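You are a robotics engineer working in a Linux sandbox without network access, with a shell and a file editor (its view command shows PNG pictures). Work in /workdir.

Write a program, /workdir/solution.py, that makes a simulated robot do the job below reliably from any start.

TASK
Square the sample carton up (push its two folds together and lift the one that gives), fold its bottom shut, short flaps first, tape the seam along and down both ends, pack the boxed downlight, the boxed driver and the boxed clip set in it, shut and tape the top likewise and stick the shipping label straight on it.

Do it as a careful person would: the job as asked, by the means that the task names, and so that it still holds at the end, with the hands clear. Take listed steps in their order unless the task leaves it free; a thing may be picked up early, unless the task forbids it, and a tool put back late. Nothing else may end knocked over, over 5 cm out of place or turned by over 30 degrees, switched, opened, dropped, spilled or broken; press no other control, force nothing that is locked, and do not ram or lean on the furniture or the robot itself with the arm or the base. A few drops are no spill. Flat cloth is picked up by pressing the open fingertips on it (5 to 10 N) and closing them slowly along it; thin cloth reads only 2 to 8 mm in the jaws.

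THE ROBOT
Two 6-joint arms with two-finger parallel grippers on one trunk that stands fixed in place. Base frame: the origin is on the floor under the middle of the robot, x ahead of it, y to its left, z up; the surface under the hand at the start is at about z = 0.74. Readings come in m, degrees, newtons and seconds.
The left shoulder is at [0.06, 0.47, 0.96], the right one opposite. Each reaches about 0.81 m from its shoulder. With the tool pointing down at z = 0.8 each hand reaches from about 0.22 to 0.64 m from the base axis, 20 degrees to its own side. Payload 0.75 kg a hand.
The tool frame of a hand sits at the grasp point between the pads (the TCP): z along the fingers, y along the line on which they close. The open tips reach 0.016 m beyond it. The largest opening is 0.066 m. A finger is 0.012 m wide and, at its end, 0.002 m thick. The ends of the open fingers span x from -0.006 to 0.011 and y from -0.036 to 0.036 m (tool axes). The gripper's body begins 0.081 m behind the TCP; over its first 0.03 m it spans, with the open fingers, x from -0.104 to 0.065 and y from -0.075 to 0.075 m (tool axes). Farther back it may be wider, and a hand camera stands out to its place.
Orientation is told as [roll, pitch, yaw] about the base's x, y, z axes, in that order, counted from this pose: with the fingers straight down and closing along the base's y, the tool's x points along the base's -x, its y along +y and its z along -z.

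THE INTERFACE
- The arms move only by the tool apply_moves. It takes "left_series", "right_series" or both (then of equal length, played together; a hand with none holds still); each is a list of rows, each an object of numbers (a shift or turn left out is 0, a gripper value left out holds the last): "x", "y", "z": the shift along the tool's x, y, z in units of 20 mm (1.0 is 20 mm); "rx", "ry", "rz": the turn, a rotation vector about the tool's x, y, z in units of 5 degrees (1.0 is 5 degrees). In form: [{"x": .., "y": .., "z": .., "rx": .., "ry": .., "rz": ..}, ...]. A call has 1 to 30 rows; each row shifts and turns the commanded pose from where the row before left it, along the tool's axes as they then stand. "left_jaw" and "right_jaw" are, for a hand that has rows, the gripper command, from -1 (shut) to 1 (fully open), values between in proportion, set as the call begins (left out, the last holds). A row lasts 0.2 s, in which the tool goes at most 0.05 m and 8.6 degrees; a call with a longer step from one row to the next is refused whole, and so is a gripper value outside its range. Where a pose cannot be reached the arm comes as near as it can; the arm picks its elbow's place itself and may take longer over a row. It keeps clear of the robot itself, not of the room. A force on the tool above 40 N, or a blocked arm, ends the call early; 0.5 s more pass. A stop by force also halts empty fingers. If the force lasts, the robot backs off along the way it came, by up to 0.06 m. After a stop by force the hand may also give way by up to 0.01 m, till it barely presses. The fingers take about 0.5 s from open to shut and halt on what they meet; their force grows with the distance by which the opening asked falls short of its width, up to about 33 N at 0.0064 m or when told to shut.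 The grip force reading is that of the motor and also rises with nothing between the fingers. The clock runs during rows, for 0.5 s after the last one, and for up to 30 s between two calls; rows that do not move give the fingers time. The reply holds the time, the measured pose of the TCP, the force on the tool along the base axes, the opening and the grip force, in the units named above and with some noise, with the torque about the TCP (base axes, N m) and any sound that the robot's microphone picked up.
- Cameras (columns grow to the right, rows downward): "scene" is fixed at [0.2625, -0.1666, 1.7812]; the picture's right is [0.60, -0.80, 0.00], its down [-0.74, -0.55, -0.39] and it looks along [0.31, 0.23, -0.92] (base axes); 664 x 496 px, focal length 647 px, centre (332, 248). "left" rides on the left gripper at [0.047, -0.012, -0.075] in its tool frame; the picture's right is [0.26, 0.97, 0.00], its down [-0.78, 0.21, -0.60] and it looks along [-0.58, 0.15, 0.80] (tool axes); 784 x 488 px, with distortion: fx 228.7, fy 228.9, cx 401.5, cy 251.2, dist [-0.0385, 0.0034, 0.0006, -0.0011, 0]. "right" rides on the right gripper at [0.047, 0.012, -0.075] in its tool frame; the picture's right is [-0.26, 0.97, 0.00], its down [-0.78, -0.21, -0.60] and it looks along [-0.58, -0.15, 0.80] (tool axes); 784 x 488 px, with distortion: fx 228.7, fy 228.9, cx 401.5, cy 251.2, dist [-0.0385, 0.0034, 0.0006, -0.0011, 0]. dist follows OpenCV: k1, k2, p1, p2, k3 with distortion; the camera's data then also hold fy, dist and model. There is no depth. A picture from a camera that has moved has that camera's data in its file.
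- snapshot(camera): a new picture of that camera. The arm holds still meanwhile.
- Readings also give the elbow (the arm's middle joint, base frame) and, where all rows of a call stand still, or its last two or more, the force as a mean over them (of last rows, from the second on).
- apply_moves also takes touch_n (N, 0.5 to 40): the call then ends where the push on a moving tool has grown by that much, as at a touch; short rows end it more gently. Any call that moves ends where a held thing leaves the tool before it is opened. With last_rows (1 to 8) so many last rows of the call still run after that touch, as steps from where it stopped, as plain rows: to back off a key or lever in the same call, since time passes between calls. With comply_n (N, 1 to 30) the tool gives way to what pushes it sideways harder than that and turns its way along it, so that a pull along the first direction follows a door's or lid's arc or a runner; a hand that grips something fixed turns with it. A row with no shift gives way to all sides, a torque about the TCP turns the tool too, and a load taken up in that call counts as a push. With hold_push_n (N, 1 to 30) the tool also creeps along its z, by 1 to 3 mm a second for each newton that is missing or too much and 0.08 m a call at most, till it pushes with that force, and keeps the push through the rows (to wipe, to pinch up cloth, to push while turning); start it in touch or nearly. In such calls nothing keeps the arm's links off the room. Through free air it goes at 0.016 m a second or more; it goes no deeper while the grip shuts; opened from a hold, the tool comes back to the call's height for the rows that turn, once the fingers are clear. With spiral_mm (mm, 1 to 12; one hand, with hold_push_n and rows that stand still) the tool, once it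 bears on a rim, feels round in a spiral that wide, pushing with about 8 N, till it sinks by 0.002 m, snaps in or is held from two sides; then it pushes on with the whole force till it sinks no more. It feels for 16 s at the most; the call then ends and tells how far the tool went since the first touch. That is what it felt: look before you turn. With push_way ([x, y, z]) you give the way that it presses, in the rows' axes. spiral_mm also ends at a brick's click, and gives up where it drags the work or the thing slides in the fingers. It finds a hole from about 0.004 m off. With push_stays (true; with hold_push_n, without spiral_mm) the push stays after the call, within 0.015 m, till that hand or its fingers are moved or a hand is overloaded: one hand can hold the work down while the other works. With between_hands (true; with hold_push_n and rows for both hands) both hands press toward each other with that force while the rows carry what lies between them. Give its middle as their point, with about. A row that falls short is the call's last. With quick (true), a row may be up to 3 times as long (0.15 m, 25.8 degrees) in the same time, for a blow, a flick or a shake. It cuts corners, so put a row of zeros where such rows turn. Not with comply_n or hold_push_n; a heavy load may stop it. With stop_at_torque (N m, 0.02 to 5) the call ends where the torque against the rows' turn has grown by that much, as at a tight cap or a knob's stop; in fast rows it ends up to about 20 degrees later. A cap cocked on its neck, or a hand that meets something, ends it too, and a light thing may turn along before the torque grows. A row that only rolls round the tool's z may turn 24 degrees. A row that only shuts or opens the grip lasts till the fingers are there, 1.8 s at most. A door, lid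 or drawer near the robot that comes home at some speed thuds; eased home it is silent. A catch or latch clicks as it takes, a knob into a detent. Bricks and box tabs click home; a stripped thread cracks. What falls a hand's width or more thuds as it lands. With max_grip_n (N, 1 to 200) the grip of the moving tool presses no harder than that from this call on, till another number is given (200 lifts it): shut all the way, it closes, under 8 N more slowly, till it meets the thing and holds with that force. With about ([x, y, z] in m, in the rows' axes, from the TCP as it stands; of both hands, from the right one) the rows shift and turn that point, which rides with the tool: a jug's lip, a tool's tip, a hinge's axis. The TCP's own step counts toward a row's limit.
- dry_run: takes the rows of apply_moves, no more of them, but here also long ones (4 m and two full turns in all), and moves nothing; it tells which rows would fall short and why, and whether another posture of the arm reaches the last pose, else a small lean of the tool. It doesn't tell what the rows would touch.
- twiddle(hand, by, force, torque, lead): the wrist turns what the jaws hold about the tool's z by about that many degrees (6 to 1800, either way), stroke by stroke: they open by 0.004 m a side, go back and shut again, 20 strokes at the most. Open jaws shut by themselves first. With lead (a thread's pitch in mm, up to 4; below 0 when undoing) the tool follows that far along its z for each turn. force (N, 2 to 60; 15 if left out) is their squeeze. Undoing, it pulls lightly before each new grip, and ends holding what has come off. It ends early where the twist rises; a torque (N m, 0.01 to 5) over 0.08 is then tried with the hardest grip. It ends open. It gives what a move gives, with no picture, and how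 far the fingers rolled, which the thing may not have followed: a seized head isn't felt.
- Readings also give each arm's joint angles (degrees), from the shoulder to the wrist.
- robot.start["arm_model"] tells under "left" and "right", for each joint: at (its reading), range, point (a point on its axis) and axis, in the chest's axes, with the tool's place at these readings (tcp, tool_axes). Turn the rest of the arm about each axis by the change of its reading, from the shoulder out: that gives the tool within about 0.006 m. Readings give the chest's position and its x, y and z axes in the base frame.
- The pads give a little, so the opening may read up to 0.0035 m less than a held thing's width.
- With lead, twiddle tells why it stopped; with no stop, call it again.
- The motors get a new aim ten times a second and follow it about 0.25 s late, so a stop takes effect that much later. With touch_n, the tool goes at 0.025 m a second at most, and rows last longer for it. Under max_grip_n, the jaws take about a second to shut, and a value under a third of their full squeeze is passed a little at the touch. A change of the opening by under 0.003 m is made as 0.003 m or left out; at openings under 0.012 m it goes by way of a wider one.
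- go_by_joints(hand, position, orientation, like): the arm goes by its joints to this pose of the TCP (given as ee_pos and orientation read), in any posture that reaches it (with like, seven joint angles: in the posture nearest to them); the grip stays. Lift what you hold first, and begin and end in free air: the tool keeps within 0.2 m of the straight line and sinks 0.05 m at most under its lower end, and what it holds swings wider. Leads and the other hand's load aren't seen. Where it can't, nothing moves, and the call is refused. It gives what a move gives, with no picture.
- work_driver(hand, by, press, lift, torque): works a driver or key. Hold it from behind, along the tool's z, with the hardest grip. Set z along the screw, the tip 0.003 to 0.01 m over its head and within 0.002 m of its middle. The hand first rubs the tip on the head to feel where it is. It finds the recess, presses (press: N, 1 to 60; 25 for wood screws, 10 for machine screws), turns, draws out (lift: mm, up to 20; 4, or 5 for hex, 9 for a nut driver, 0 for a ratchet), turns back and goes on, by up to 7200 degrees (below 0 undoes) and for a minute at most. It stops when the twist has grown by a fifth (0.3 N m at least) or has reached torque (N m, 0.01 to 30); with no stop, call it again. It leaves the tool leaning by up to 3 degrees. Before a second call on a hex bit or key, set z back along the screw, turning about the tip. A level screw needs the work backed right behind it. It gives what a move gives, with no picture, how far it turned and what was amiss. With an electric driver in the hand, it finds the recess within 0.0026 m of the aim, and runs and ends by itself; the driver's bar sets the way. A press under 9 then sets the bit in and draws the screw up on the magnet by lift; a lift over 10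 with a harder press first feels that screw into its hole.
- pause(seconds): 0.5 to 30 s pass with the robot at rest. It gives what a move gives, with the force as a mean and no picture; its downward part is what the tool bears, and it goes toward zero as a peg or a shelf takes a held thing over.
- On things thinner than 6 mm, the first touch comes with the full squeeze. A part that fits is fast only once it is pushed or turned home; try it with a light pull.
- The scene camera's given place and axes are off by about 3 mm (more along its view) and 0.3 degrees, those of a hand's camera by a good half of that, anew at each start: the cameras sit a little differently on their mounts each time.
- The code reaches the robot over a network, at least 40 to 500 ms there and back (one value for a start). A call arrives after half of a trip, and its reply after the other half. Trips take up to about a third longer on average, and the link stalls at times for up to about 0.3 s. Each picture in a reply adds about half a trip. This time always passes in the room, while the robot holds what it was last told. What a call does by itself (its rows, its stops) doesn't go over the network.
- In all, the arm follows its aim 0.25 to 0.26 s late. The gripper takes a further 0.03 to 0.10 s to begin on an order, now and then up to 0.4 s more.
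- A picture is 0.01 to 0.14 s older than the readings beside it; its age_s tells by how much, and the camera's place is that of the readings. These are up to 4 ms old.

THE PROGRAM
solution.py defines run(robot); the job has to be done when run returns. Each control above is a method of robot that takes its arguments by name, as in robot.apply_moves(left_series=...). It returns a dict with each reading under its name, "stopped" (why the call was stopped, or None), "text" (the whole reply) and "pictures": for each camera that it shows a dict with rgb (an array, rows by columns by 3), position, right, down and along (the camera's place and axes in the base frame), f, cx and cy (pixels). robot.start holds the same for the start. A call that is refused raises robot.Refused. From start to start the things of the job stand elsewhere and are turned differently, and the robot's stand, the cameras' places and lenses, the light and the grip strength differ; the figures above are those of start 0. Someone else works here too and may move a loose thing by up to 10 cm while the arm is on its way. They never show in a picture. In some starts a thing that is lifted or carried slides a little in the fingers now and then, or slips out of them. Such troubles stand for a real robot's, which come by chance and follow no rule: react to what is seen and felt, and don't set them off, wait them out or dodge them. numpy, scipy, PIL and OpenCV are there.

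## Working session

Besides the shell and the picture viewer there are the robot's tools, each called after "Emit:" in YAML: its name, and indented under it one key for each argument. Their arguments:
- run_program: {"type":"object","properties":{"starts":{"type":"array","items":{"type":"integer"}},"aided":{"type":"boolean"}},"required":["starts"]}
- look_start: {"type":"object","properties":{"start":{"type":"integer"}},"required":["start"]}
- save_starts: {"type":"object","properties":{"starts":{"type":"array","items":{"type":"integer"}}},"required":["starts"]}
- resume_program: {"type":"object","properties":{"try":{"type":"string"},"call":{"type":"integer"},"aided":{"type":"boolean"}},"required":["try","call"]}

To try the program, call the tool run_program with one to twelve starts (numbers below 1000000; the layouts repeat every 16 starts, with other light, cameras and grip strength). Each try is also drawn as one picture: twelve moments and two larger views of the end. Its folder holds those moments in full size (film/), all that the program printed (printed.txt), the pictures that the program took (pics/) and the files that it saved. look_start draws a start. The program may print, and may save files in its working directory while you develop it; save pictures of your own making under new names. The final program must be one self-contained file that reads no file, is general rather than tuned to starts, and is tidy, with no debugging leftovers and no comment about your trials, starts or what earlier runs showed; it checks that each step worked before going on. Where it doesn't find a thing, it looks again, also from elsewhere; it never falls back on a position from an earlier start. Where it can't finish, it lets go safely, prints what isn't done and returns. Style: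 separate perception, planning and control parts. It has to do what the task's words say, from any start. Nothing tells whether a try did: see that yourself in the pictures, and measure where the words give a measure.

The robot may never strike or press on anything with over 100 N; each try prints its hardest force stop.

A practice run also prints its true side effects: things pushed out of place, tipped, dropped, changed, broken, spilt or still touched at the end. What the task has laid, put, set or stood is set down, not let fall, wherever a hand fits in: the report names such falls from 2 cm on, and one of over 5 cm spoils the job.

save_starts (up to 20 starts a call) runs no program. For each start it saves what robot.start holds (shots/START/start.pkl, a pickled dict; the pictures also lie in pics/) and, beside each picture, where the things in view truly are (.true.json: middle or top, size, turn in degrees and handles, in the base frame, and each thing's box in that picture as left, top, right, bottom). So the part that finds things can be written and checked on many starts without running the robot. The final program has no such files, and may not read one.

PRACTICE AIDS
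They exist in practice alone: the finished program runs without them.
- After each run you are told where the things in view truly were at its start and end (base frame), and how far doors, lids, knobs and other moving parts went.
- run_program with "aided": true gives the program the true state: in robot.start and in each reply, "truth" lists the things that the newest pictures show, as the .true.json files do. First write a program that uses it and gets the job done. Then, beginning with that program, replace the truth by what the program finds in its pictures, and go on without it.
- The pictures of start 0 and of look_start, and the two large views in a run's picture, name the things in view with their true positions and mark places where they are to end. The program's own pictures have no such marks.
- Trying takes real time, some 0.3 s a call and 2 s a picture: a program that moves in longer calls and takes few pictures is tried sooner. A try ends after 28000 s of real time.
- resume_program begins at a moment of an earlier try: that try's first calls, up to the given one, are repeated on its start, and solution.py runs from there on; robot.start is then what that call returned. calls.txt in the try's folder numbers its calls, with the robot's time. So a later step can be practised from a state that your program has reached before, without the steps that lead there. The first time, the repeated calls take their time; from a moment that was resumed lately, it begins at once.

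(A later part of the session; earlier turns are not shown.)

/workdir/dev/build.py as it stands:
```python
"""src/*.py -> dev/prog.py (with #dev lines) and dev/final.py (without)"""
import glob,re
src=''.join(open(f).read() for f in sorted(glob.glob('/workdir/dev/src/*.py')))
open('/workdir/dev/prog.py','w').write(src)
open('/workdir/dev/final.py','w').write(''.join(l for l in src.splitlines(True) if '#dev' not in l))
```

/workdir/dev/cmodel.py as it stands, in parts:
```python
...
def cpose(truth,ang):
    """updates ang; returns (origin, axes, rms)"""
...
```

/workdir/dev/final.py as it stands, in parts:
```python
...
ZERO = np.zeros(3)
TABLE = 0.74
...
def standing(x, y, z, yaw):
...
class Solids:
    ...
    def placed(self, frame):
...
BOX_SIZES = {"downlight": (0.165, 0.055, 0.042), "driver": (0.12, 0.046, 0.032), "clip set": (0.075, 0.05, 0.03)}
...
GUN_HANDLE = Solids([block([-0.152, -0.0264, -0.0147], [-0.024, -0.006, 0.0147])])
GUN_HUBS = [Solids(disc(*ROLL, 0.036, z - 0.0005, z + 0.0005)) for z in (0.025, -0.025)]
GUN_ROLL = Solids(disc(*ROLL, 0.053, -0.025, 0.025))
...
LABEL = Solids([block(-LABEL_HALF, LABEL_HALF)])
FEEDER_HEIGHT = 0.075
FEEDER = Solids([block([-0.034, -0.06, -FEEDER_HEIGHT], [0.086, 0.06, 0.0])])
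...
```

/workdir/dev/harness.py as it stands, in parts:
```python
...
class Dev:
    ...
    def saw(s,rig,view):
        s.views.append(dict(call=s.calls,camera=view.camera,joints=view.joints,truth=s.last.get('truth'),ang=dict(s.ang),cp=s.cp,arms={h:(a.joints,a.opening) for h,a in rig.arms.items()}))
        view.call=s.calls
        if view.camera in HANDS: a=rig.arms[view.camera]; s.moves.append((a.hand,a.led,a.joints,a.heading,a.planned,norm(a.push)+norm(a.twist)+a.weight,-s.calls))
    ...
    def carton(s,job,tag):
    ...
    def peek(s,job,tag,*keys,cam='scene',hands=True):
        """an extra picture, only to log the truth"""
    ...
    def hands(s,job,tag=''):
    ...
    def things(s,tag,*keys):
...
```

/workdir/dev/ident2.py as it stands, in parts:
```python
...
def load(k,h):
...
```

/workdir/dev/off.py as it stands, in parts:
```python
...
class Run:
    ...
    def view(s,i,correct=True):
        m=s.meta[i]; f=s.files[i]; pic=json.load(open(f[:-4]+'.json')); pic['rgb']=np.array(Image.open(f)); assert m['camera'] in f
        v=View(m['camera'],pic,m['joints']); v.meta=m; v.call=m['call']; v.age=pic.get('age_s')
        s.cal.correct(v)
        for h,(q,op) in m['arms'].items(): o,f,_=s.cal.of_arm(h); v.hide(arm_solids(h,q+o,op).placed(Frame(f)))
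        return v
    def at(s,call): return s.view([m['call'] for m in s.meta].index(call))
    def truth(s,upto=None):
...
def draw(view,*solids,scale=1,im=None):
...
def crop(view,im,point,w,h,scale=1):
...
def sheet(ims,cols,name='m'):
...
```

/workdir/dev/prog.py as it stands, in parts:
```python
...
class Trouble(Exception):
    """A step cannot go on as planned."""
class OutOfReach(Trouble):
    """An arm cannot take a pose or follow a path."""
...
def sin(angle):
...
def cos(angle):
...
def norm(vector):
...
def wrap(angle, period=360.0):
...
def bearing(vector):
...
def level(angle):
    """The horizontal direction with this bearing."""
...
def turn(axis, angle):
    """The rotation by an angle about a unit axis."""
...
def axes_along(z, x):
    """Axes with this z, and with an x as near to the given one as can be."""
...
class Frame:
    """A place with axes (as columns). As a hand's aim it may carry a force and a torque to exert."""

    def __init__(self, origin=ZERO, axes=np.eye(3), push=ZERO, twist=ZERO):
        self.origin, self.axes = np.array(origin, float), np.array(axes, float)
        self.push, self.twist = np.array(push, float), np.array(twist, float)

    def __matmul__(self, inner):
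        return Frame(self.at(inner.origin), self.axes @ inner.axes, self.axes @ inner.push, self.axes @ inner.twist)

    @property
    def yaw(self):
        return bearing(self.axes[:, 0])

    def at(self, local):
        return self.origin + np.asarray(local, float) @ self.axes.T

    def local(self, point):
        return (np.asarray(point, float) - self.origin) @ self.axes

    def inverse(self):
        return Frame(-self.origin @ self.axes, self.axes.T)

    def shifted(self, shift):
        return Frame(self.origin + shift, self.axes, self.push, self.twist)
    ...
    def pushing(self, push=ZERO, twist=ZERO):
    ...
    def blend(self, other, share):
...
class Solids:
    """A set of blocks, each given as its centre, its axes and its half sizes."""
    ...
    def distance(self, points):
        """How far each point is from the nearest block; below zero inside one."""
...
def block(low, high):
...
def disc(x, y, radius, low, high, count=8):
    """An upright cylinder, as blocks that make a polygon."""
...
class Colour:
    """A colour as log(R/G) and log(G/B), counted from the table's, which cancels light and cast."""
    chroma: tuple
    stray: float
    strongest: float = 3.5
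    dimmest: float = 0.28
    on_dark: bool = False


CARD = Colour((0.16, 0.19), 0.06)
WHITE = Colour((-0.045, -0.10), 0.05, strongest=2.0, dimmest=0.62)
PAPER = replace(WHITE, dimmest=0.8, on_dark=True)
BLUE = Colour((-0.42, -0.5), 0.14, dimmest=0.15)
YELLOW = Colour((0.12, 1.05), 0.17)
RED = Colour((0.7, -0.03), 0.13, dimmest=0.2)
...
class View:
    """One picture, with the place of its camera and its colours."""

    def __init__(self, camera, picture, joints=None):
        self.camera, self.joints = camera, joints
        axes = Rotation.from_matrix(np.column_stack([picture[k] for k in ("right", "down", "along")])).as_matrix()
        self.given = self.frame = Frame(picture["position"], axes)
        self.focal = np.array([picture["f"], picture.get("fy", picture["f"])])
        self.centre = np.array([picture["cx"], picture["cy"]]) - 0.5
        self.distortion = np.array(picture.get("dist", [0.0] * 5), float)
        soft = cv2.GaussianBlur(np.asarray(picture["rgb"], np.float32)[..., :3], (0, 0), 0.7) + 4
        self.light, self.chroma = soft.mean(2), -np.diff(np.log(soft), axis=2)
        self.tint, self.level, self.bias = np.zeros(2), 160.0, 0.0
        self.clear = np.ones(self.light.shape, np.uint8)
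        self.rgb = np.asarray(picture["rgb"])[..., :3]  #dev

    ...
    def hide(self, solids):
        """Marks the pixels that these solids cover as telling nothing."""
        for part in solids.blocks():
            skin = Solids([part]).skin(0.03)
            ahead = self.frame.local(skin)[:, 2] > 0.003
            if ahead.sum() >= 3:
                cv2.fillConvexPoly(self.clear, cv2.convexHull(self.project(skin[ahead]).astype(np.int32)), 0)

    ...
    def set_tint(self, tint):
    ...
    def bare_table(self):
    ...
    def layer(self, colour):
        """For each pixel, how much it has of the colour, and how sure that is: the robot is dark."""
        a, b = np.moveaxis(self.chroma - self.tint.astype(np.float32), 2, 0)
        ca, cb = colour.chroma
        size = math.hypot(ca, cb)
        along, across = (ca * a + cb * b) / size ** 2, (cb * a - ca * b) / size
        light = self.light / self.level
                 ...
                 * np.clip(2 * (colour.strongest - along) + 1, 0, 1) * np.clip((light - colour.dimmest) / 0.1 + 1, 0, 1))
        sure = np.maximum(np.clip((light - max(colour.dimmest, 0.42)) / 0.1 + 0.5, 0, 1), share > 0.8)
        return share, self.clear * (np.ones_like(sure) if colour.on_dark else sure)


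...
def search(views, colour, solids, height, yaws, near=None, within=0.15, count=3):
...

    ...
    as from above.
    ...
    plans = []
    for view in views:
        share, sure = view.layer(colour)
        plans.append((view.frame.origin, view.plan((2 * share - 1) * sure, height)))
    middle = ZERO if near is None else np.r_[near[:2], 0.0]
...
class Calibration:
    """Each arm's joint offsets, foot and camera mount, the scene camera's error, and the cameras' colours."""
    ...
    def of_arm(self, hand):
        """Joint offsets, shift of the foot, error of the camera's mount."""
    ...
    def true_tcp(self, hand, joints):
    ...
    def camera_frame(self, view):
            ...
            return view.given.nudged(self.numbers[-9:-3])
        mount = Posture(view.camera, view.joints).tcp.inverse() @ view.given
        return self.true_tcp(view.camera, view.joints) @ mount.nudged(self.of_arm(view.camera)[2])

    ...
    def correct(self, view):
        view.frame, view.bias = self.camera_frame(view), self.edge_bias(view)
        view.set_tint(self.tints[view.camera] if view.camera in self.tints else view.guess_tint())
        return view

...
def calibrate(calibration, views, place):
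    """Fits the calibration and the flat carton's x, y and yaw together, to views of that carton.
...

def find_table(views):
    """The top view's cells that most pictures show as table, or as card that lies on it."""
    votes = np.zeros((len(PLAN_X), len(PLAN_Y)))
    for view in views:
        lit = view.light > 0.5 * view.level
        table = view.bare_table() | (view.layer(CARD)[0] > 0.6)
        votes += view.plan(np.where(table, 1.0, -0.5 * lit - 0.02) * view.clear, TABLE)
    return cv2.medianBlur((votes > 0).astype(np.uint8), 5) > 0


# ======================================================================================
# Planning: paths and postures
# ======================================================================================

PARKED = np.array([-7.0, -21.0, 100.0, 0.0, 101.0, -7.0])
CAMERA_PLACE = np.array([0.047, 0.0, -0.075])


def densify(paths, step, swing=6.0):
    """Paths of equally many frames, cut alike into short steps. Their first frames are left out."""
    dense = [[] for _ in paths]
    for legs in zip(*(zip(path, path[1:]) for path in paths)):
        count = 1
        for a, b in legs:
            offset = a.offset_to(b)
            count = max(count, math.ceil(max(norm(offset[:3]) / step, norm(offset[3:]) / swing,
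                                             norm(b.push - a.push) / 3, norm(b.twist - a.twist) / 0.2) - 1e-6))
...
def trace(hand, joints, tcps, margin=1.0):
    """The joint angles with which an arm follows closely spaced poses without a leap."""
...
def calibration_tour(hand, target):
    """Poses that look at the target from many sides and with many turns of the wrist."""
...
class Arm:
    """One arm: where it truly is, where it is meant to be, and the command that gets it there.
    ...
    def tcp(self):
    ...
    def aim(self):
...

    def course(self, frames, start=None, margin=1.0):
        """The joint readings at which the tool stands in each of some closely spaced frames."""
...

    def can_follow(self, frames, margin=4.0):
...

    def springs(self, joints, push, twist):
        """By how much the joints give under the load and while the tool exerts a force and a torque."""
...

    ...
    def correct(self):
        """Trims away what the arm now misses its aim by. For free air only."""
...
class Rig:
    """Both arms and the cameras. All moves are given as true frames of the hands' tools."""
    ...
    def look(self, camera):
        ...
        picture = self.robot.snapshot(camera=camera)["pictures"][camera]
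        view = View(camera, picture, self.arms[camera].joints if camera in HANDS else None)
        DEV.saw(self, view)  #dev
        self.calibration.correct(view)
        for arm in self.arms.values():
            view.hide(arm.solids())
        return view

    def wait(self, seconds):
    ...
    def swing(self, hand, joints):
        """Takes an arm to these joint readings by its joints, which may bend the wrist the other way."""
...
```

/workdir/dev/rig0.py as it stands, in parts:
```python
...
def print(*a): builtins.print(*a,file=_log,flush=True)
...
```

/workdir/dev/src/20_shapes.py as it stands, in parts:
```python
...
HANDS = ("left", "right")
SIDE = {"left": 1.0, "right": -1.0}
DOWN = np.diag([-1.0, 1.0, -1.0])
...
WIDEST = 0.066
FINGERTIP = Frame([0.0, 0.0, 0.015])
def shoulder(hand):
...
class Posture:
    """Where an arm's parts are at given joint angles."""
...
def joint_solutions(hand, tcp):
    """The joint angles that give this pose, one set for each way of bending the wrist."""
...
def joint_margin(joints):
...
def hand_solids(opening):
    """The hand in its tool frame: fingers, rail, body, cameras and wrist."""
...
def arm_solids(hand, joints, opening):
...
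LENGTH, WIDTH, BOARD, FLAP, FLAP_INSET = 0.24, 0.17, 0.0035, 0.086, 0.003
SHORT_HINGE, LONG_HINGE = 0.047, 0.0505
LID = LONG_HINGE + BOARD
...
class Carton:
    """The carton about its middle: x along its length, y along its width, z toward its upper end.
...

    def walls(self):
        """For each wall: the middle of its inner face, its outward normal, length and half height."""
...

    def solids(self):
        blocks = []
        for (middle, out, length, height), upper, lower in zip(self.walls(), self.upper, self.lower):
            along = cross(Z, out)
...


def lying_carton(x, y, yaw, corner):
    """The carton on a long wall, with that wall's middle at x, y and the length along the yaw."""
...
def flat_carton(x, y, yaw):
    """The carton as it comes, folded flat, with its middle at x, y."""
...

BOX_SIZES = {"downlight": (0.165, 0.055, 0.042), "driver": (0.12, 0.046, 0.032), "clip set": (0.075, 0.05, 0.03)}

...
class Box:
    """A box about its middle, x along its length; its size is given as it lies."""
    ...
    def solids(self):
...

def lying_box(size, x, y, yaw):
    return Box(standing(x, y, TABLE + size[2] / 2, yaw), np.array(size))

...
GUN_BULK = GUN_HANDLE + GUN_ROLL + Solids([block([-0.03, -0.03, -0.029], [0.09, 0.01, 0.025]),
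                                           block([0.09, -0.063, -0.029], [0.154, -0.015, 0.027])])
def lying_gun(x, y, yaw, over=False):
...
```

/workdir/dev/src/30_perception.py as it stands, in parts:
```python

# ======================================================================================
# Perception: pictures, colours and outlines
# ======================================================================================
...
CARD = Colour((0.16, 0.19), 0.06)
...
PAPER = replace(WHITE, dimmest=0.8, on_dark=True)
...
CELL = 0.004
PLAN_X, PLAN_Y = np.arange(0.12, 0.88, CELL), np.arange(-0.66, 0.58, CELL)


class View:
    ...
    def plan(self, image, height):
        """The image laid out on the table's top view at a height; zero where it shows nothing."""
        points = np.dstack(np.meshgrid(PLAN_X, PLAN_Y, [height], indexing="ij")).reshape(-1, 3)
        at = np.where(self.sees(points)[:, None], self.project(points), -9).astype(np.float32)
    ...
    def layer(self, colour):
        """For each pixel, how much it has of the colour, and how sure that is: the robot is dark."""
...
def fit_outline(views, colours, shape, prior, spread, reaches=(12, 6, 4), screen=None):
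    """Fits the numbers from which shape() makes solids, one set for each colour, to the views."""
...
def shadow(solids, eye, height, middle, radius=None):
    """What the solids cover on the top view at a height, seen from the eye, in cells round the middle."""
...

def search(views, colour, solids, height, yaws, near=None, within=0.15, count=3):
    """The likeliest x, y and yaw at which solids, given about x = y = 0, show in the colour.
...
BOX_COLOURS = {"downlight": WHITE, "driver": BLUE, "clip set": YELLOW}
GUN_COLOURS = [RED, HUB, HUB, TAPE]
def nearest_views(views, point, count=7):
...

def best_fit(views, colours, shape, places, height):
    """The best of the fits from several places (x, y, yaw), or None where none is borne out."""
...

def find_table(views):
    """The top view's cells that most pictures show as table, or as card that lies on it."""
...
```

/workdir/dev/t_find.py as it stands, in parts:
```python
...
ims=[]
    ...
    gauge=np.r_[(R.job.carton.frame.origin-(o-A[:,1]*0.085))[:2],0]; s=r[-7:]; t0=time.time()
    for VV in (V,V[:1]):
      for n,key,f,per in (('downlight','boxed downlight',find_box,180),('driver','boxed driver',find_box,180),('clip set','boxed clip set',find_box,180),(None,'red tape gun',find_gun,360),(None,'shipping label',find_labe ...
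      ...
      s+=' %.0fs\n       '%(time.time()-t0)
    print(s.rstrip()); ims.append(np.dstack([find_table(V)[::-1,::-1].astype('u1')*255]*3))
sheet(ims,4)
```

```bash
cd /workdir; python3 - <<'E'
p='/workdir/dev/src/30_perception.py'; s=open(p).read()
i=s.index('def search('); j=s.index('# ======================================================================================\n# Perception: where the hands')
s=s[:i]+'''def peaks(scores, yaws, count):
    """The x, y and yaw of the highest scores on the top view, well apart from each other."""
    places = []
    while len(places) < count and scores.max() > 0:
        k, i, j = np.unravel_index(scores.argmax(), scores.shape)
        places.append(np.array([PLAN_X[i], PLAN_Y[j], yaws[k]]))
        scores[:, np.hypot(*(GRID - places[-1][:2]).T).T < 0.05] = 0
    return places


def cover_score(plan, solids, eye, height, middle):
    """For each cell: how well the solids, moved there from the middle, cover what the plan holds."""
    inside = shadow(solids, eye, height, middle)
    rim = cv2.dilate(inside, np.ones((7, 7), np.uint8)) - inside
    core = cv2.erode(inside, np.ones((9, 9), np.uint8))
    return cv2.filter2D(plan, -1, (inside - 0.7 * core - rim).astype(np.float32), borderType=cv2.BORDER_CONSTANT)


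def evidence(view, colour, height):
    share, sure = view.layer(colour)
    return view.plan((2 * share - 1) * sure, height)


def search_table(views, colours, shape, height, yaws, count):
    """The likeliest places of a low thing, from a top view in which the steepest looks count most."""
    steep = [(1 + ((GRID - view.frame.origin[:2]) ** 2).sum(2) / (view.frame.origin[2] - height) ** 2) ** -3
             * view.plan(view.clear, height) for view in views]
    plans = [(sum(weight * evidence(view, colour, height) for view, weight in zip(views, steep))
              / (sum(steep) + 0.05)).astype(np.float32) for colour in colours]
    scores = [sum(cover_score(plan, solids, 100 * Z, height, ZERO) for plan, solids in zip(plans, shape([0, 0, yaw])))
              for yaw in yaws]
    return peaks(np.array(scores), yaws, count)


def search_near(views, colours, shape, height, yaws, near, within, count=1):
    """The likeliest places of a thing near a given one, from its outline as each camera would see it."""
    middle = np.r_[near[:2], height]
    plans = [(view.frame.origin, k, evidence(view, colour, height)) for view in views for k, colour in enumerate(colours)]
    scores = []
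    for yaw in yaws:
        parts = shape([*near[:2], yaw])
        scores.append(sum(cover_score(plan, parts[k], eye, height, middle) for eye, k, plan in plans))
    scores = np.array(scores)
    scores[:, np.hypot(*(GRID - near[:2]).T).T > within] = 0
    return peaks(scores, yaws, count)


'''+s[j:]
s=s.replace('''PLAN_X, PLAN_Y = np.arange(0.12, 0.88, CELL), np.arange(-0.66, 0.58, CELL)
''','''PLAN_X, PLAN_Y = np.arange(0.12, 0.88, CELL), np.arange(-0.66, 0.58, CELL)
GRID = np.dstack(np.meshgrid(PLAN_X, PLAN_Y, indexing="ij"))
''').replace('''np.dstack(np.meshgrid(PLAN_X, PLAN_Y, [height], indexing="ij")).reshape(-1, 3)''','''np.insert(GRID, 2, height, axis=2).reshape(-1, 3)''')
i=s.index('def best_fit('); j=s.index('def find_table')
s=s[:i]+'''def fit_place(views, colours, shape, height, place):
    """The fit of x, y and yaw from a rough place, or None where the pictures do not bear it out."""
    views = nearest_views(views, np.r_[place[:2], height])
    fit = views and fit_outline(views, colours, shape, place, [0.012, 0.012, 6])
    return fit if fit and fit.share > 0.65 and fit.matched >= 15 and fit.doubt[:2].max() < 0.003 else None


def locate(views, colours, shapes, height, yaws, near=None):
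    """Finds a thing on the table, near a place or anywhere. It may lie in several ways, each with its shape.

    Gives the number of the way and the thing's x, y and yaw, or None.
    """
    found = []
    for way, shape in enumerate(shapes):
        for spot in search_table(views, colours, shape, height, yaws, 5) if near is None else [near]:
            close = nearest_views(views, np.r_[spot[:2], height], 3)
            for place in close and search_near(close, colours, shape, height, yaws, spot, 0.06 if near is None else 0.13):
                fit = fit_place(views, colours, shape, height, place)
                if fit:
                    DEV.fit = fit if not found or fit.share > max(found)[0] else DEV.fit  #dev
                    found.append((fit.share, way, tuple(fit.numbers)))
                    if fit.share > 0.85:
                        return way, fit.numbers
    return (max(found)[1], np.array(max(found)[2])) if found else None


def find_flat_carton(views, near=None):
    """The flat carton's x, y and yaw, or None."""
    found = locate(views, [CARD], [lambda v: [flat_carton(*v).solids()]], TABLE, np.arange(30, 151, 4), near)
    return found and found[1]


def find_box(views, name, near=None):
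    """The named box where it lies on the table, on a broad or on a narrow side, or None."""
    length, wide, high = BOX_SIZES[name]
    sizes = [(length, wide, high), (length, high, wide)]
    shapes = [lambda v, size=size: [lying_box(size, *v).solids()] for size in sizes]
    found = locate(views, [BOX_COLOURS[name]], shapes, TABLE + 0.8 * high, np.arange(0, 180, 9), near)
    return found and lying_box(sizes[found[0]], *found[1])


def gun_parts(frame):
    return [part.placed(frame) for part in [GUN_HANDLE, *GUN_HUBS, GUN_ROLL]]


def find_gun(views, near=None):
    """The frame of the tape gun where it lies on the table, on either side, or None."""
    shapes = [lambda v, over=over: gun_parts(lying_gun(*v, over)) for over in (False, True)]
    found = locate(views, GUN_COLOURS, shapes, TABLE + 0.045, np.arange(-180, 180, 8), near)
    return found and lying_gun(*found[1], found[0])


def find_label(views):
    """The frame of the label on its feeder, or None. It is the white patch with the dark feeder round it."""
    height, yaws = TABLE + FEEDER_HEIGHT, np.arange(-60, 61, 6)
    paper = sum(view.plan(view.layer(PAPER)[0] * view.clear, height) for view in views)
    dark = sum(view.plan((view.light < 0.55 * view.level) * view.clear, height) for view in views)
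    scores = []
    for yaw in yaws:
        white, feeder = (shadow(part.placed(standing(0, 0, height, yaw)), 100 * Z, height, ZERO, 32).astype(np.float32)
                         for part in (LABEL, FEEDER))
        scores.append(cv2.filter2D(paper, -1, white) * cv2.filter2D(dark, -1, feeder * (1 - white)))
    for place in peaks(np.array(scores), yaws, 5):
        fit = fit_place(views, [PAPER], lambda v: [LABEL.placed(standing(*v[:2], height, v[2]))], height, place)
        DEV.fit = fit  #dev
        if fit:
            return standing(*fit.numbers[:2], height, fit.numbers[2])
    return None


'''+s[j:]
open(p,'w').write(s)
E
python3 dev/build.py; ./py dev/t_find.py 056; cp pics/m.png pics/tab.png; ./py dev/t_find.py 055;  ./py - <<'E'
from off import *
R=Run('056_start11'); ims=[]
for i in (0,3,12):
    v=R.view(i); im=v.rgb.copy(); im[v.clear==0,0]=np.minimum(im[v.clear==0,0].astype(int)+70,255); ims.append(cv2.resize(im,(413,260)))
t=np.array(Image.open('/workdir/pics/tab.png')); im=np.hstack(ims); t=t[:,:im.shape[1]]
Image.fromarray(np.vstack([im,t])).save('/workdir/pics/m.png')
E
```

```text
_start1 |  2 -1 -0.5 86% |  2  1 -0.2 89% |  1  1 -0.7 84% | -4  0  0.4 88% | -2 -2 -0.7 91% 10s
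        |  2 -1 -0.1 81% | NONE |  0 -0 -0.3 85% | NONE | NONE 20s
start10 | NONE | -1 -1  0.1 90% | -1 -1  0.3 79% |  2  1  0.5 86% | -1 -0  0.0 93% 13s
        | NONE | -2  2 -0.7 85% | -1  2 -0.2 91% | NONE | NONE 21s
start11 | -1  0  0.2 87% | -2  1  0.6 81% | -3 -0  1.4 94% |  1 -1  0.3 90% | -1 -0  0.3 86% 9s
        | -1  1  0.4 100% | -2  1  0.3 100% | -2 -0 -0.5 81% |  3 -3 -0.0 100% |  2 -1  2.5 97% 12s
start12 | -1 -1 -0.3 83% |  0 -2 -0.3 93% |  0 -2 -0.9 89% |  0  0 -0.3 91% | -2  0 -0.1 85% 10s
        | -0 -0 -0.7 100% |  1 -2 -0.1 84% | NONE |  0 -0 -0.3 100% | -2 -1  1.8 90% 14s
start15 |  1 -1  0.1 99% |  1  0 -0.0 93% |  1 -0 -0.2 90% | -1 -0  0.2 90% | -2  0  0.1 92% 7s
        |  2  0  0.2 100% |  2  0 -0.1 100% |  0  1  0.0 90% | -1 -2 -0.2 99% | -1 -2 -0.0 100% 9s
_start2 | -1 -1  0.2 94% | -0 -0  0.4 86% | NONE |  0  0  0.7 87% | -1  1  0.2 89% 11s
        | -1 -2 -0.3 100% | -2 -1  0.8 88% | NONE |  0  2  0.2 100% | -2  2  2.5 88% 13s
_start5 | -1 -1 -0.2 83% | -0 -1 -0.5 90% | -0 -0 -0.3 93% | -0  0  0.8 90% | -2 -0 -0.2 97% 9s
        | -1 -1 -0.0 100% | -1 -2 -0.3 88% | -0 -2 -0.1 78% | -1  1  0.0 100% | -2  1  1.8 91% 12s
_start8 | -0 -3  0.2 91% | -0 -1 -0.0 89% |  1 -1 -0.2 92% | -0 -0 -0.0 90% | -1  1 -0.2 92% 6s
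        | -1 -2 -0.4 100% | -0 -1 -0.9 96% |  0 -2 -1.6 88% | -0  0 -0.1 99% | -2  2  0.7 88% 8s
_start0 | -0  0  0.2 93% | -0 -1  0.7 88% |  0 -1 -0.0 90% | -0  1  0.8 86% | -2  0  0.1 86% 7s
        | -1 -0  0.3 100% | -0 -0  1.0 91% | -0  0 -0.4 92% | 72  3143.2 67% | -1  0 -0.2 94% 14s
start11 | -0  4 -0.1 87% | -1  2  0.6 79% | -3  1  3.0 89% |  0 -1  0.1 80% | -1 -0  1.3 76% 30s
        | -0  1  0.3 100% | -2  2  0.3 100% | -2 -0 -0.7 88% |  2 -3 -0.2 100% |  1 -2  2.2 91% 32s
start14 | -2 -1  0.2 76% | -1  0 -0.3 93% | -1  0 -0.3 93% |  1 -0 -0.1 84% | -1  2 -0.0 94% 29s
        | -1 -4 -0.2 100% |  1 -1 -1.0 96% | -0 -1 -0.7 95% |  1 -0 -0.2 100% | -1  2 -0.2 95% 31s
_start4 |  2 -0 -0.5 97% |  1 -2 -0.6 85% |  1  1  0.0 85% | -2 -0 -0.2 89% | -0 -1  0.3 84% 9s
        |  2 -0 -0.5 100% |  2 -1  0.3 77% |  1  1 -0.6 88% | -0 -2  0.1 100% | -0 -1  0.5 100% 12s
```

```bash
cd /workdir; ./py - <<'E'
from off import *
ims=[]
for r,n in (('056_start10','downlight'),('056_start2','clip set')):
    R=Run('/workdir/runs/'+r); T=R.truth(19); V=[R.view(i) for i in range(19)]; o,A,_=R.meta[0]['cp']; gauge=np.r_[(R.job.carton.frame.origin-(o-A[:,1]*0.085))[:2],0]
    t=T['boxed '+n]; c=t['centre']+gauge; size=BOX_SIZES[n]; S=lying_box(size,*c[:2],t['yaw']).solids(); col=BOX_COLOURS[n]
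    print(c,np.array(search_table(V,[col],lambda v:[lying_box(size,*v).solids()],TABLE+.8*size[2],np.arange(0,180,9),5))*[1000,1000,1])
    for v in [V[0]]+nearest_views(V,c)[:2]:
        L=v.layer(col); ims.append(crop(v,draw(v,S,scale=2),c,200,200,2)); im=cv2.resize((np.dstack([L[0],L[0],np.maximum(L[0],.5*(1-L[1]))])*255).astype('u1'),None,fx=2,fy=2,interpolation=0); ims.append(crop(v,draw(v,S,scale=2,im=im),c,200,200,2))
sheet(ims,6,'n'); a=np.array(Image.open('/workdir/pics/n.png')); b=np.array(Image.open('/workdir/pics/m.png'))
Image.fromarray(np.vstack([a,b[:,:1200]])).save('/workdir/pics/m.png')
E
```

```text
[0.5 0.3 0.8] [[ 456.  316.   27.]
 [ 504.  336.   27.]
 [ 412.  292.   27.]
 [ 720.  216.  153.]
 [ 724. -140.  162.]]
[0.2 0.2 0.8] [[ 232.  216.  126.]
 [ 548. -484.  135.]
 [ 576.  524.    9.]
 [ 604. -252.   45.]
 [ 608. -344.  135.]]
```

View /workdir/pics/m.png

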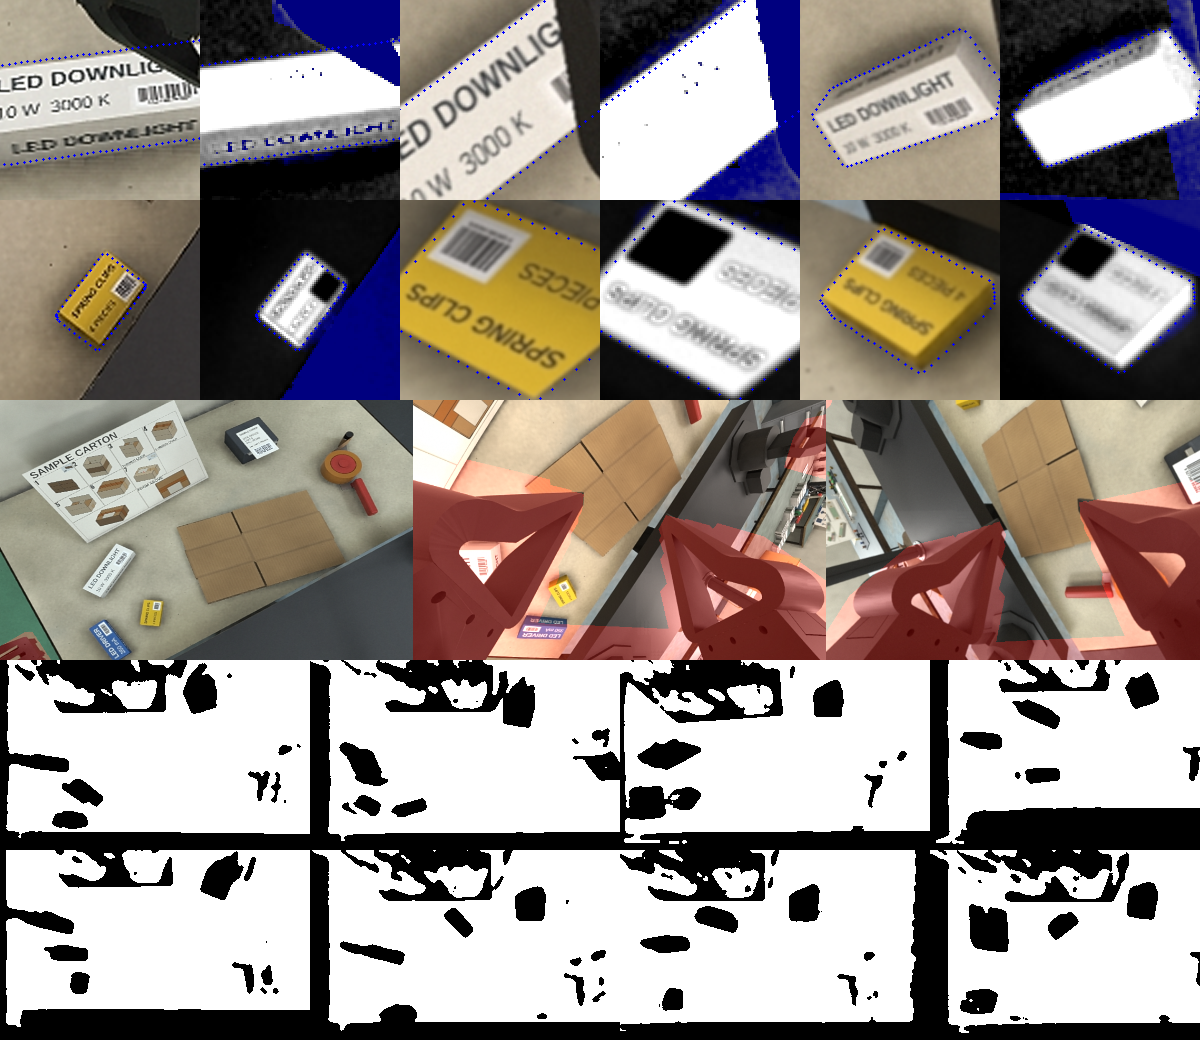

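```bash
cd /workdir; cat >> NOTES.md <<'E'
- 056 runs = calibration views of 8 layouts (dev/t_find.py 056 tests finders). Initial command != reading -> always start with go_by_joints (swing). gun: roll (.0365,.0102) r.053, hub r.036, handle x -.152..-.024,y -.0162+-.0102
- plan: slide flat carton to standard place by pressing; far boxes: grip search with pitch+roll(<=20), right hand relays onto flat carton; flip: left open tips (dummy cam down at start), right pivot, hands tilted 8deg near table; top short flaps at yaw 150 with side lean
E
python3 - <<'E'
p='/workdir/dev/src/30_perception.py'; s=open(p).read()
s=s.replace('''    on_dark: bool = False
''','''    on_dark: bool = False
    stickers: bool = False
''')
s=s.replace('strongest=2.0, dimmest=0.62)','strongest=2.0, dimmest=0.45)').replace('0.14, dimmest=0.15)','0.14, dimmest=0.15, stickers=True)').replace('(0.12, 1.05), 0.17)','(0.12, 1.05), 0.17, stickers=True)')
s=s.replace('''        sure = np.maximum(np.clip((light - max''','''        if colour.stickers:
            around = cv2.morphologyEx((share > 0.6).astype(np.uint8), cv2.MORPH_CLOSE, np.ones((3, 3), np.uint8))
            outlines = cv2.findContours(around, cv2.RETR_EXTERNAL, cv2.CHAIN_APPROX_SIMPLE)[0]
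            around = cv2.drawContours(around, [cv2.convexHull(outline) for outline in outlines], -1, 1, -1)
            share = np.maximum(share, cv2.erode(around, np.ones((3, 3), np.uint8)))
        sure = np.maximum(np.clip((light - max''')
s=s.replace('''def find_box(views, name, near=None):
    """The named box where it lies on the table, on a broad or on a narrow side, or None."""''','''def find_box(views, name, near=None, floor=TABLE):
    """The named box where it lies, on a broad or on a narrow side, or None."""''')
s=s.replace("[lying_box(size, *v).solids()] for size","[lying_box(size, *v, floor).solids()] for size").replace("shapes, TABLE + 0.8 * high,","shapes, floor + 0.8 * high,").replace("lying_box(sizes[found[0]], *found[1])","lying_box(sizes[found[0]], *found[1], floor)")
i=s.index('def find_table')
s=s[:i]+'''def find_table(views):
    """The table's front edge (x), its left edge (y), and the line (x) behind which the leaflet stands."""
    votes = np.zeros(GRID.shape[:2])
    for view in views:
        table = view.bare_table() | (view.layer(CARD)[0] > 0.6)
        votes += view.plan(np.where(table, 1.0, -0.5 * (view.light > 0.5 * view.level) - 0.02) * view.clear, TABLE)
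    table = cv2.medianBlur((votes > 0).astype(np.uint8), 5) > 0
    front = PLAN_X[np.argmax(table[:, np.abs(PLAN_Y) < 0.35].mean(1) > 0.5)]
    left = PLAN_Y[::-1][np.argmax(table[np.abs(PLAN_X - 0.48) < 0.18].mean(0)[::-1] > 0.4)]
    other = cv2.morphologyEx((~table & (GRID[..., 0] > 0.56)).astype(np.uint8), cv2.MORPH_OPEN, np.ones((1, 62)))
    behind = other[:, (PLAN_Y > -0.15) & (PLAN_Y < 0.35)].any(1)
    return front, left, PLAN_X[np.argmax(behind)] if behind.any() else PLAN_X[-1]


def fit_carton(views, make, numbers, spread, height, screen=None, within=0.05):
    """Fits a carton that make() builds from numbers, of which the first three are x, y and yaw."""
    def shape(values):
        return [make(*values).solids()]

    numbers = np.array(numbers, float)
    places = search_near(views, [CARD], lambda place: shape(np.r_[place, numbers[3:]]), height,
                         numbers[2] + np.arange(-20, 21, 4), numbers, within)
    fits = [fit_outline(views, [CARD], shape, np.r_[place, numbers[3:]], [0.012, 0.012, 6] + list(spread),
                        (14, 8, 5, 4), screen) for place in [numbers[:3]] + places]
    return max(fits, key=lambda fit: fit.merit)
'''
open(p,'w').write(s)
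p='/workdir/dev/src/20_shapes.py'; s=open(p).read()
s=s.replace('''def lying_box(size, x, y, yaw):
    return Box(standing(x, y, TABLE + size[2] / 2, yaw), np.array(size))''','''def lying_box(size, x, y, yaw, floor=TABLE):
    return Box(standing(x, y, floor + size[2] / 2, yaw), np.array(size))''')
s=s.replace('''    def solids(self):
        return Solids([(self.frame.origin, self.frame.axes, self.size / 2)])
''','''    @property
    def floor(self):
        return self.frame.origin[2] - self.size[2] / 2

    def solids(self):
        return Solids([(self.frame.origin, self.frame.axes, self.size / 2)])
''')
s=s.replace('''BOX_SIZES =''','''def upright_carton(x, y, yaw, corner=90.0, upper=(0, 0, 0, 0), closed_below=False):
    """The carton on end: on the edges of its lower flaps, or on these flaps shut."""
    height = TABLE + (LID if closed_below else LONG_HINGE + FLAP)
    return Carton(standing(x, y, height, yaw), corner, np.array(upper, float), np.full(4, 90.0 * closed_below))


BOX_SIZES =''')
s=s.replace('''    def walls(self):''','''    @property
    def ground(self):
        """For a carton that lies: the frame under the middle of its lowest wall, y along its length."""
        middle = self.frame.at(self.walls()[3][0])
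        return standing(*middle[:2], TABLE, self.frame.yaw - 90)

    def walls(self):''')
open(p,'w').write(s)
E
cat > dev/src/42_plan_room.py <<'E'


# ======================================================================================
# Planning: room on the table, and grips on the boxes
# ======================================================================================

OPEN_HAND = hand_solids(WIDEST).skin(0.015)
SLAB = Solids([block([-0.2, -0.7, 0.0], [0.17, 0.7, 0.835])])


@dataclass
class Scene:
    """What is known of the table and of the things beside the carton."""
    front: float
    left: float
    back: float
    label: Frame
    gun: Frame
    boxes: dict

    def fixtures(self):
        leaflet = Solids([block([self.back, -0.2, TABLE], [self.back + 0.2, 0.4, TABLE + 0.12]),
                          block([self.back + 0.05, -0.2, TABLE], [self.back + 0.2, 0.4, TABLE + 0.27])])
        return SLAB + leaflet + (FEEDER + LABEL).placed(self.label)

    def obstacles(self, but=None):
        solids = self.fixtures() if but == "gun" else self.fixtures() + GUN_BULK.placed(self.gun)
        for name, box in self.boxes.items():
            if name != but:
                solids = solids + box.solids()
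        return solids


def choose_work_place(scene):
    """Where both arms can work on the upright carton, clear of the table's edge and of the feeder."""
    x = max(0.385, scene.front + 0.13)
    feeder = (FEEDER + LABEL).placed(scene.label)
    for y in np.arange(-0.04, 0.021, 0.01):
        if feeder.distance(np.array([[x, y, TABLE + 0.07]]) - 0.15 * level(SEAM))[0] > 0.04:
            break
    return np.array([x, y])


def choose_flat_place(scene, work):
    """Where the flat carton is to lie, with room for a hand between its right fold and the tape gun."""
    gun = GUN_BULK.placed(scene.gun)
    for y in np.arange(-0.09, 0.1, 0.01):
        place = np.array([work[0], y, 90.0])
        skin = flat_carton(*place).solids().skin(0.04)
        fold = np.array([[work[0], y - (LENGTH + WIDTH) / 2, TABLE + 0.03]])
        if gun.distance(fold)[0] > 0.065 and (gun + scene.fixtures()).distance(skin).min() > 0.015:
            break
    return place


def plan_slide(scene, start, goal):
    """Places (x, y, yaw) by way of which the flat carton slides to its goal and touches the least."""
    obstacles, body = scene.obstacles(), flat_carton(0, 0, 0).solids().skin(0.04)

    def course(aside, turned):
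        via = np.r_[(start[:2] + goal[:2]) / 2 + aside, start[2] + turned * (goal[2] - start[2])]
        return [a + (b - a) * share for a, b in ((start, via), (via, goal)) for share in np.linspace(0.2, 1, 5)]

    def merit(choice):
        room = [obstacles.distance(standing(*p[:2], 0, p[2]).at(body)).min() for p in course(*choice)]
        return np.minimum(room, 0.015).sum() - 0.02 * norm(choice[0]) - 0.001 * abs(choice[1] - 0.5)

    asides = [np.array(aside) for aside in itertools.product((0, -0.03), (0, 0.03, 0.06))]
    return course(*max(itertools.product(asides, (0.5, 0.0, 1.0)), key=merit))


def work_zone(work, flat_places):
    """The space above the table that the carton and the hands need."""
    zone = Solids(disc(*work, 0.25, TABLE, TABLE + 0.1))
    for place in flat_places:
        zone = zone + Solids([(np.r_[place[:2], TABLE], turn(Z, place[2]), [0.215, 0.145, 0.1])])
    return zone + Solids([block([work[0] - 0.05, 0, TABLE], [work[0] + 0.05, flat_places[-1][1] + 0.34, TABLE + 0.1])])


def box_grip(size, back, pitch, roll=0.0, along=0.0):
    """A frame for the fingertips in a box's own frame. The hand leans toward +x by the pitch."""
    axes = turn(X, roll) @ turn(Y, pitch) @ turn(Z, 180 * back) @ DOWN
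    height = max(size[2] - 0.024, 0.005 + WIDEST / 2 * abs(sin(roll)) + 0.007 * abs(sin(pitch)))
    centred = -math.tan(math.radians(roll)) * (height - size[2] * 0.65)
    return Frame([along - 0.008 * sin(pitch), centred, height - size[2] / 2], axes)


def grip_choices(size):
    """Grips on a box, the plainest first."""
    choices = itertools.product((False, True), (0, 15, -15, 30, -30, 42, -42), (0, 10, -10, 20, -20), (0, 0.2, -0.2))
    choices = sorted(choices, key=lambda c: abs(c[1]) + 3 * abs(c[2]) + 100 * abs(c[3]))
    return [box_grip(size, back, pitch, roll, along * size[0]) for back, pitch, roll, along in choices]


def hover_over(tips):
    return tips.shifted(0.04 * Z - 0.05 * tips.axes[:, 2])


def within_reach(hand, tips, margin=5.0):
    """Whether the hand can put its fingertips there with its wrist bent the usual way."""
    solutions = joint_solutions(hand, tips @ FINGERTIP.inverse())
    return bool(solutions) and joint_margin(solutions[0]) > margin and solutions[0][4] > 10


def can_work_at(hand, tips, obstacles):
    """Whether the open hand can come down to these fingertips without touching anything else."""
    if not (within_reach(hand, tips) and within_reach(hand, hover_over(tips))):
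        return False
    skin = (tips @ FINGERTIP.inverse()).at(OPEN_HAND)
    return skin[:, 2].min() > TABLE + 0.001 and obstacles.distance(skin).min() > 0.005


def storage_places(scene, name, zone):
    """Places for a box outside the work zone with room for fingers beside it, the nearest first."""
    box, obstacles = scene.boxes[name], scene.obstacles(but=name)
    spots = itertools.product(np.arange(0.26, 0.58, 0.025), np.arange(0.3, 0.47, 0.02), (0, 150, 120, 90, 30))
    for x, y, yaw in sorted(spots, key=lambda s: norm(box.frame.origin[:2] - s[:2]) + 0.0005 * abs(wrap(s[2], 180))):
        spot = lying_box(box.size, x, y, box.frame.yaw + wrap(yaw - box.frame.yaw, 180))
        skin = spot.solids().skin(0.03)
        if (skin[:, 0].min() > scene.front + 0.02 and skin[:, 1].max() < scene.left - 0.012
                and zone.distance(skin).min() > 0.005 and obstacles.distance(skin).min() > 0.035):
            yield spot


def plan_transfer(hand, box, spots, obstacles):
    """A grip with which the hand can take the box, and the first of the spots where it can then set it."""
    grips = (grip for grip in grip_choices(box.size) if can_work_at(hand, box.frame @ grip, obstacles))
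    grips = list(itertools.islice(grips, 6))
    for spot in itertools.islice(spots, 40) if grips else ():
        for grip in grips:
            if can_work_at(hand, spot.frame @ aligned(grip), obstacles) and can_carry(hand, box.frame @ grip,
                                                                                      spot.frame @ aligned(grip)):
                return grip, spot
    return None


def aligned(grip):
    """A grip as it is once the jaws have closed and have rolled the box square to themselves."""
    across = grip.axes[:, 1]
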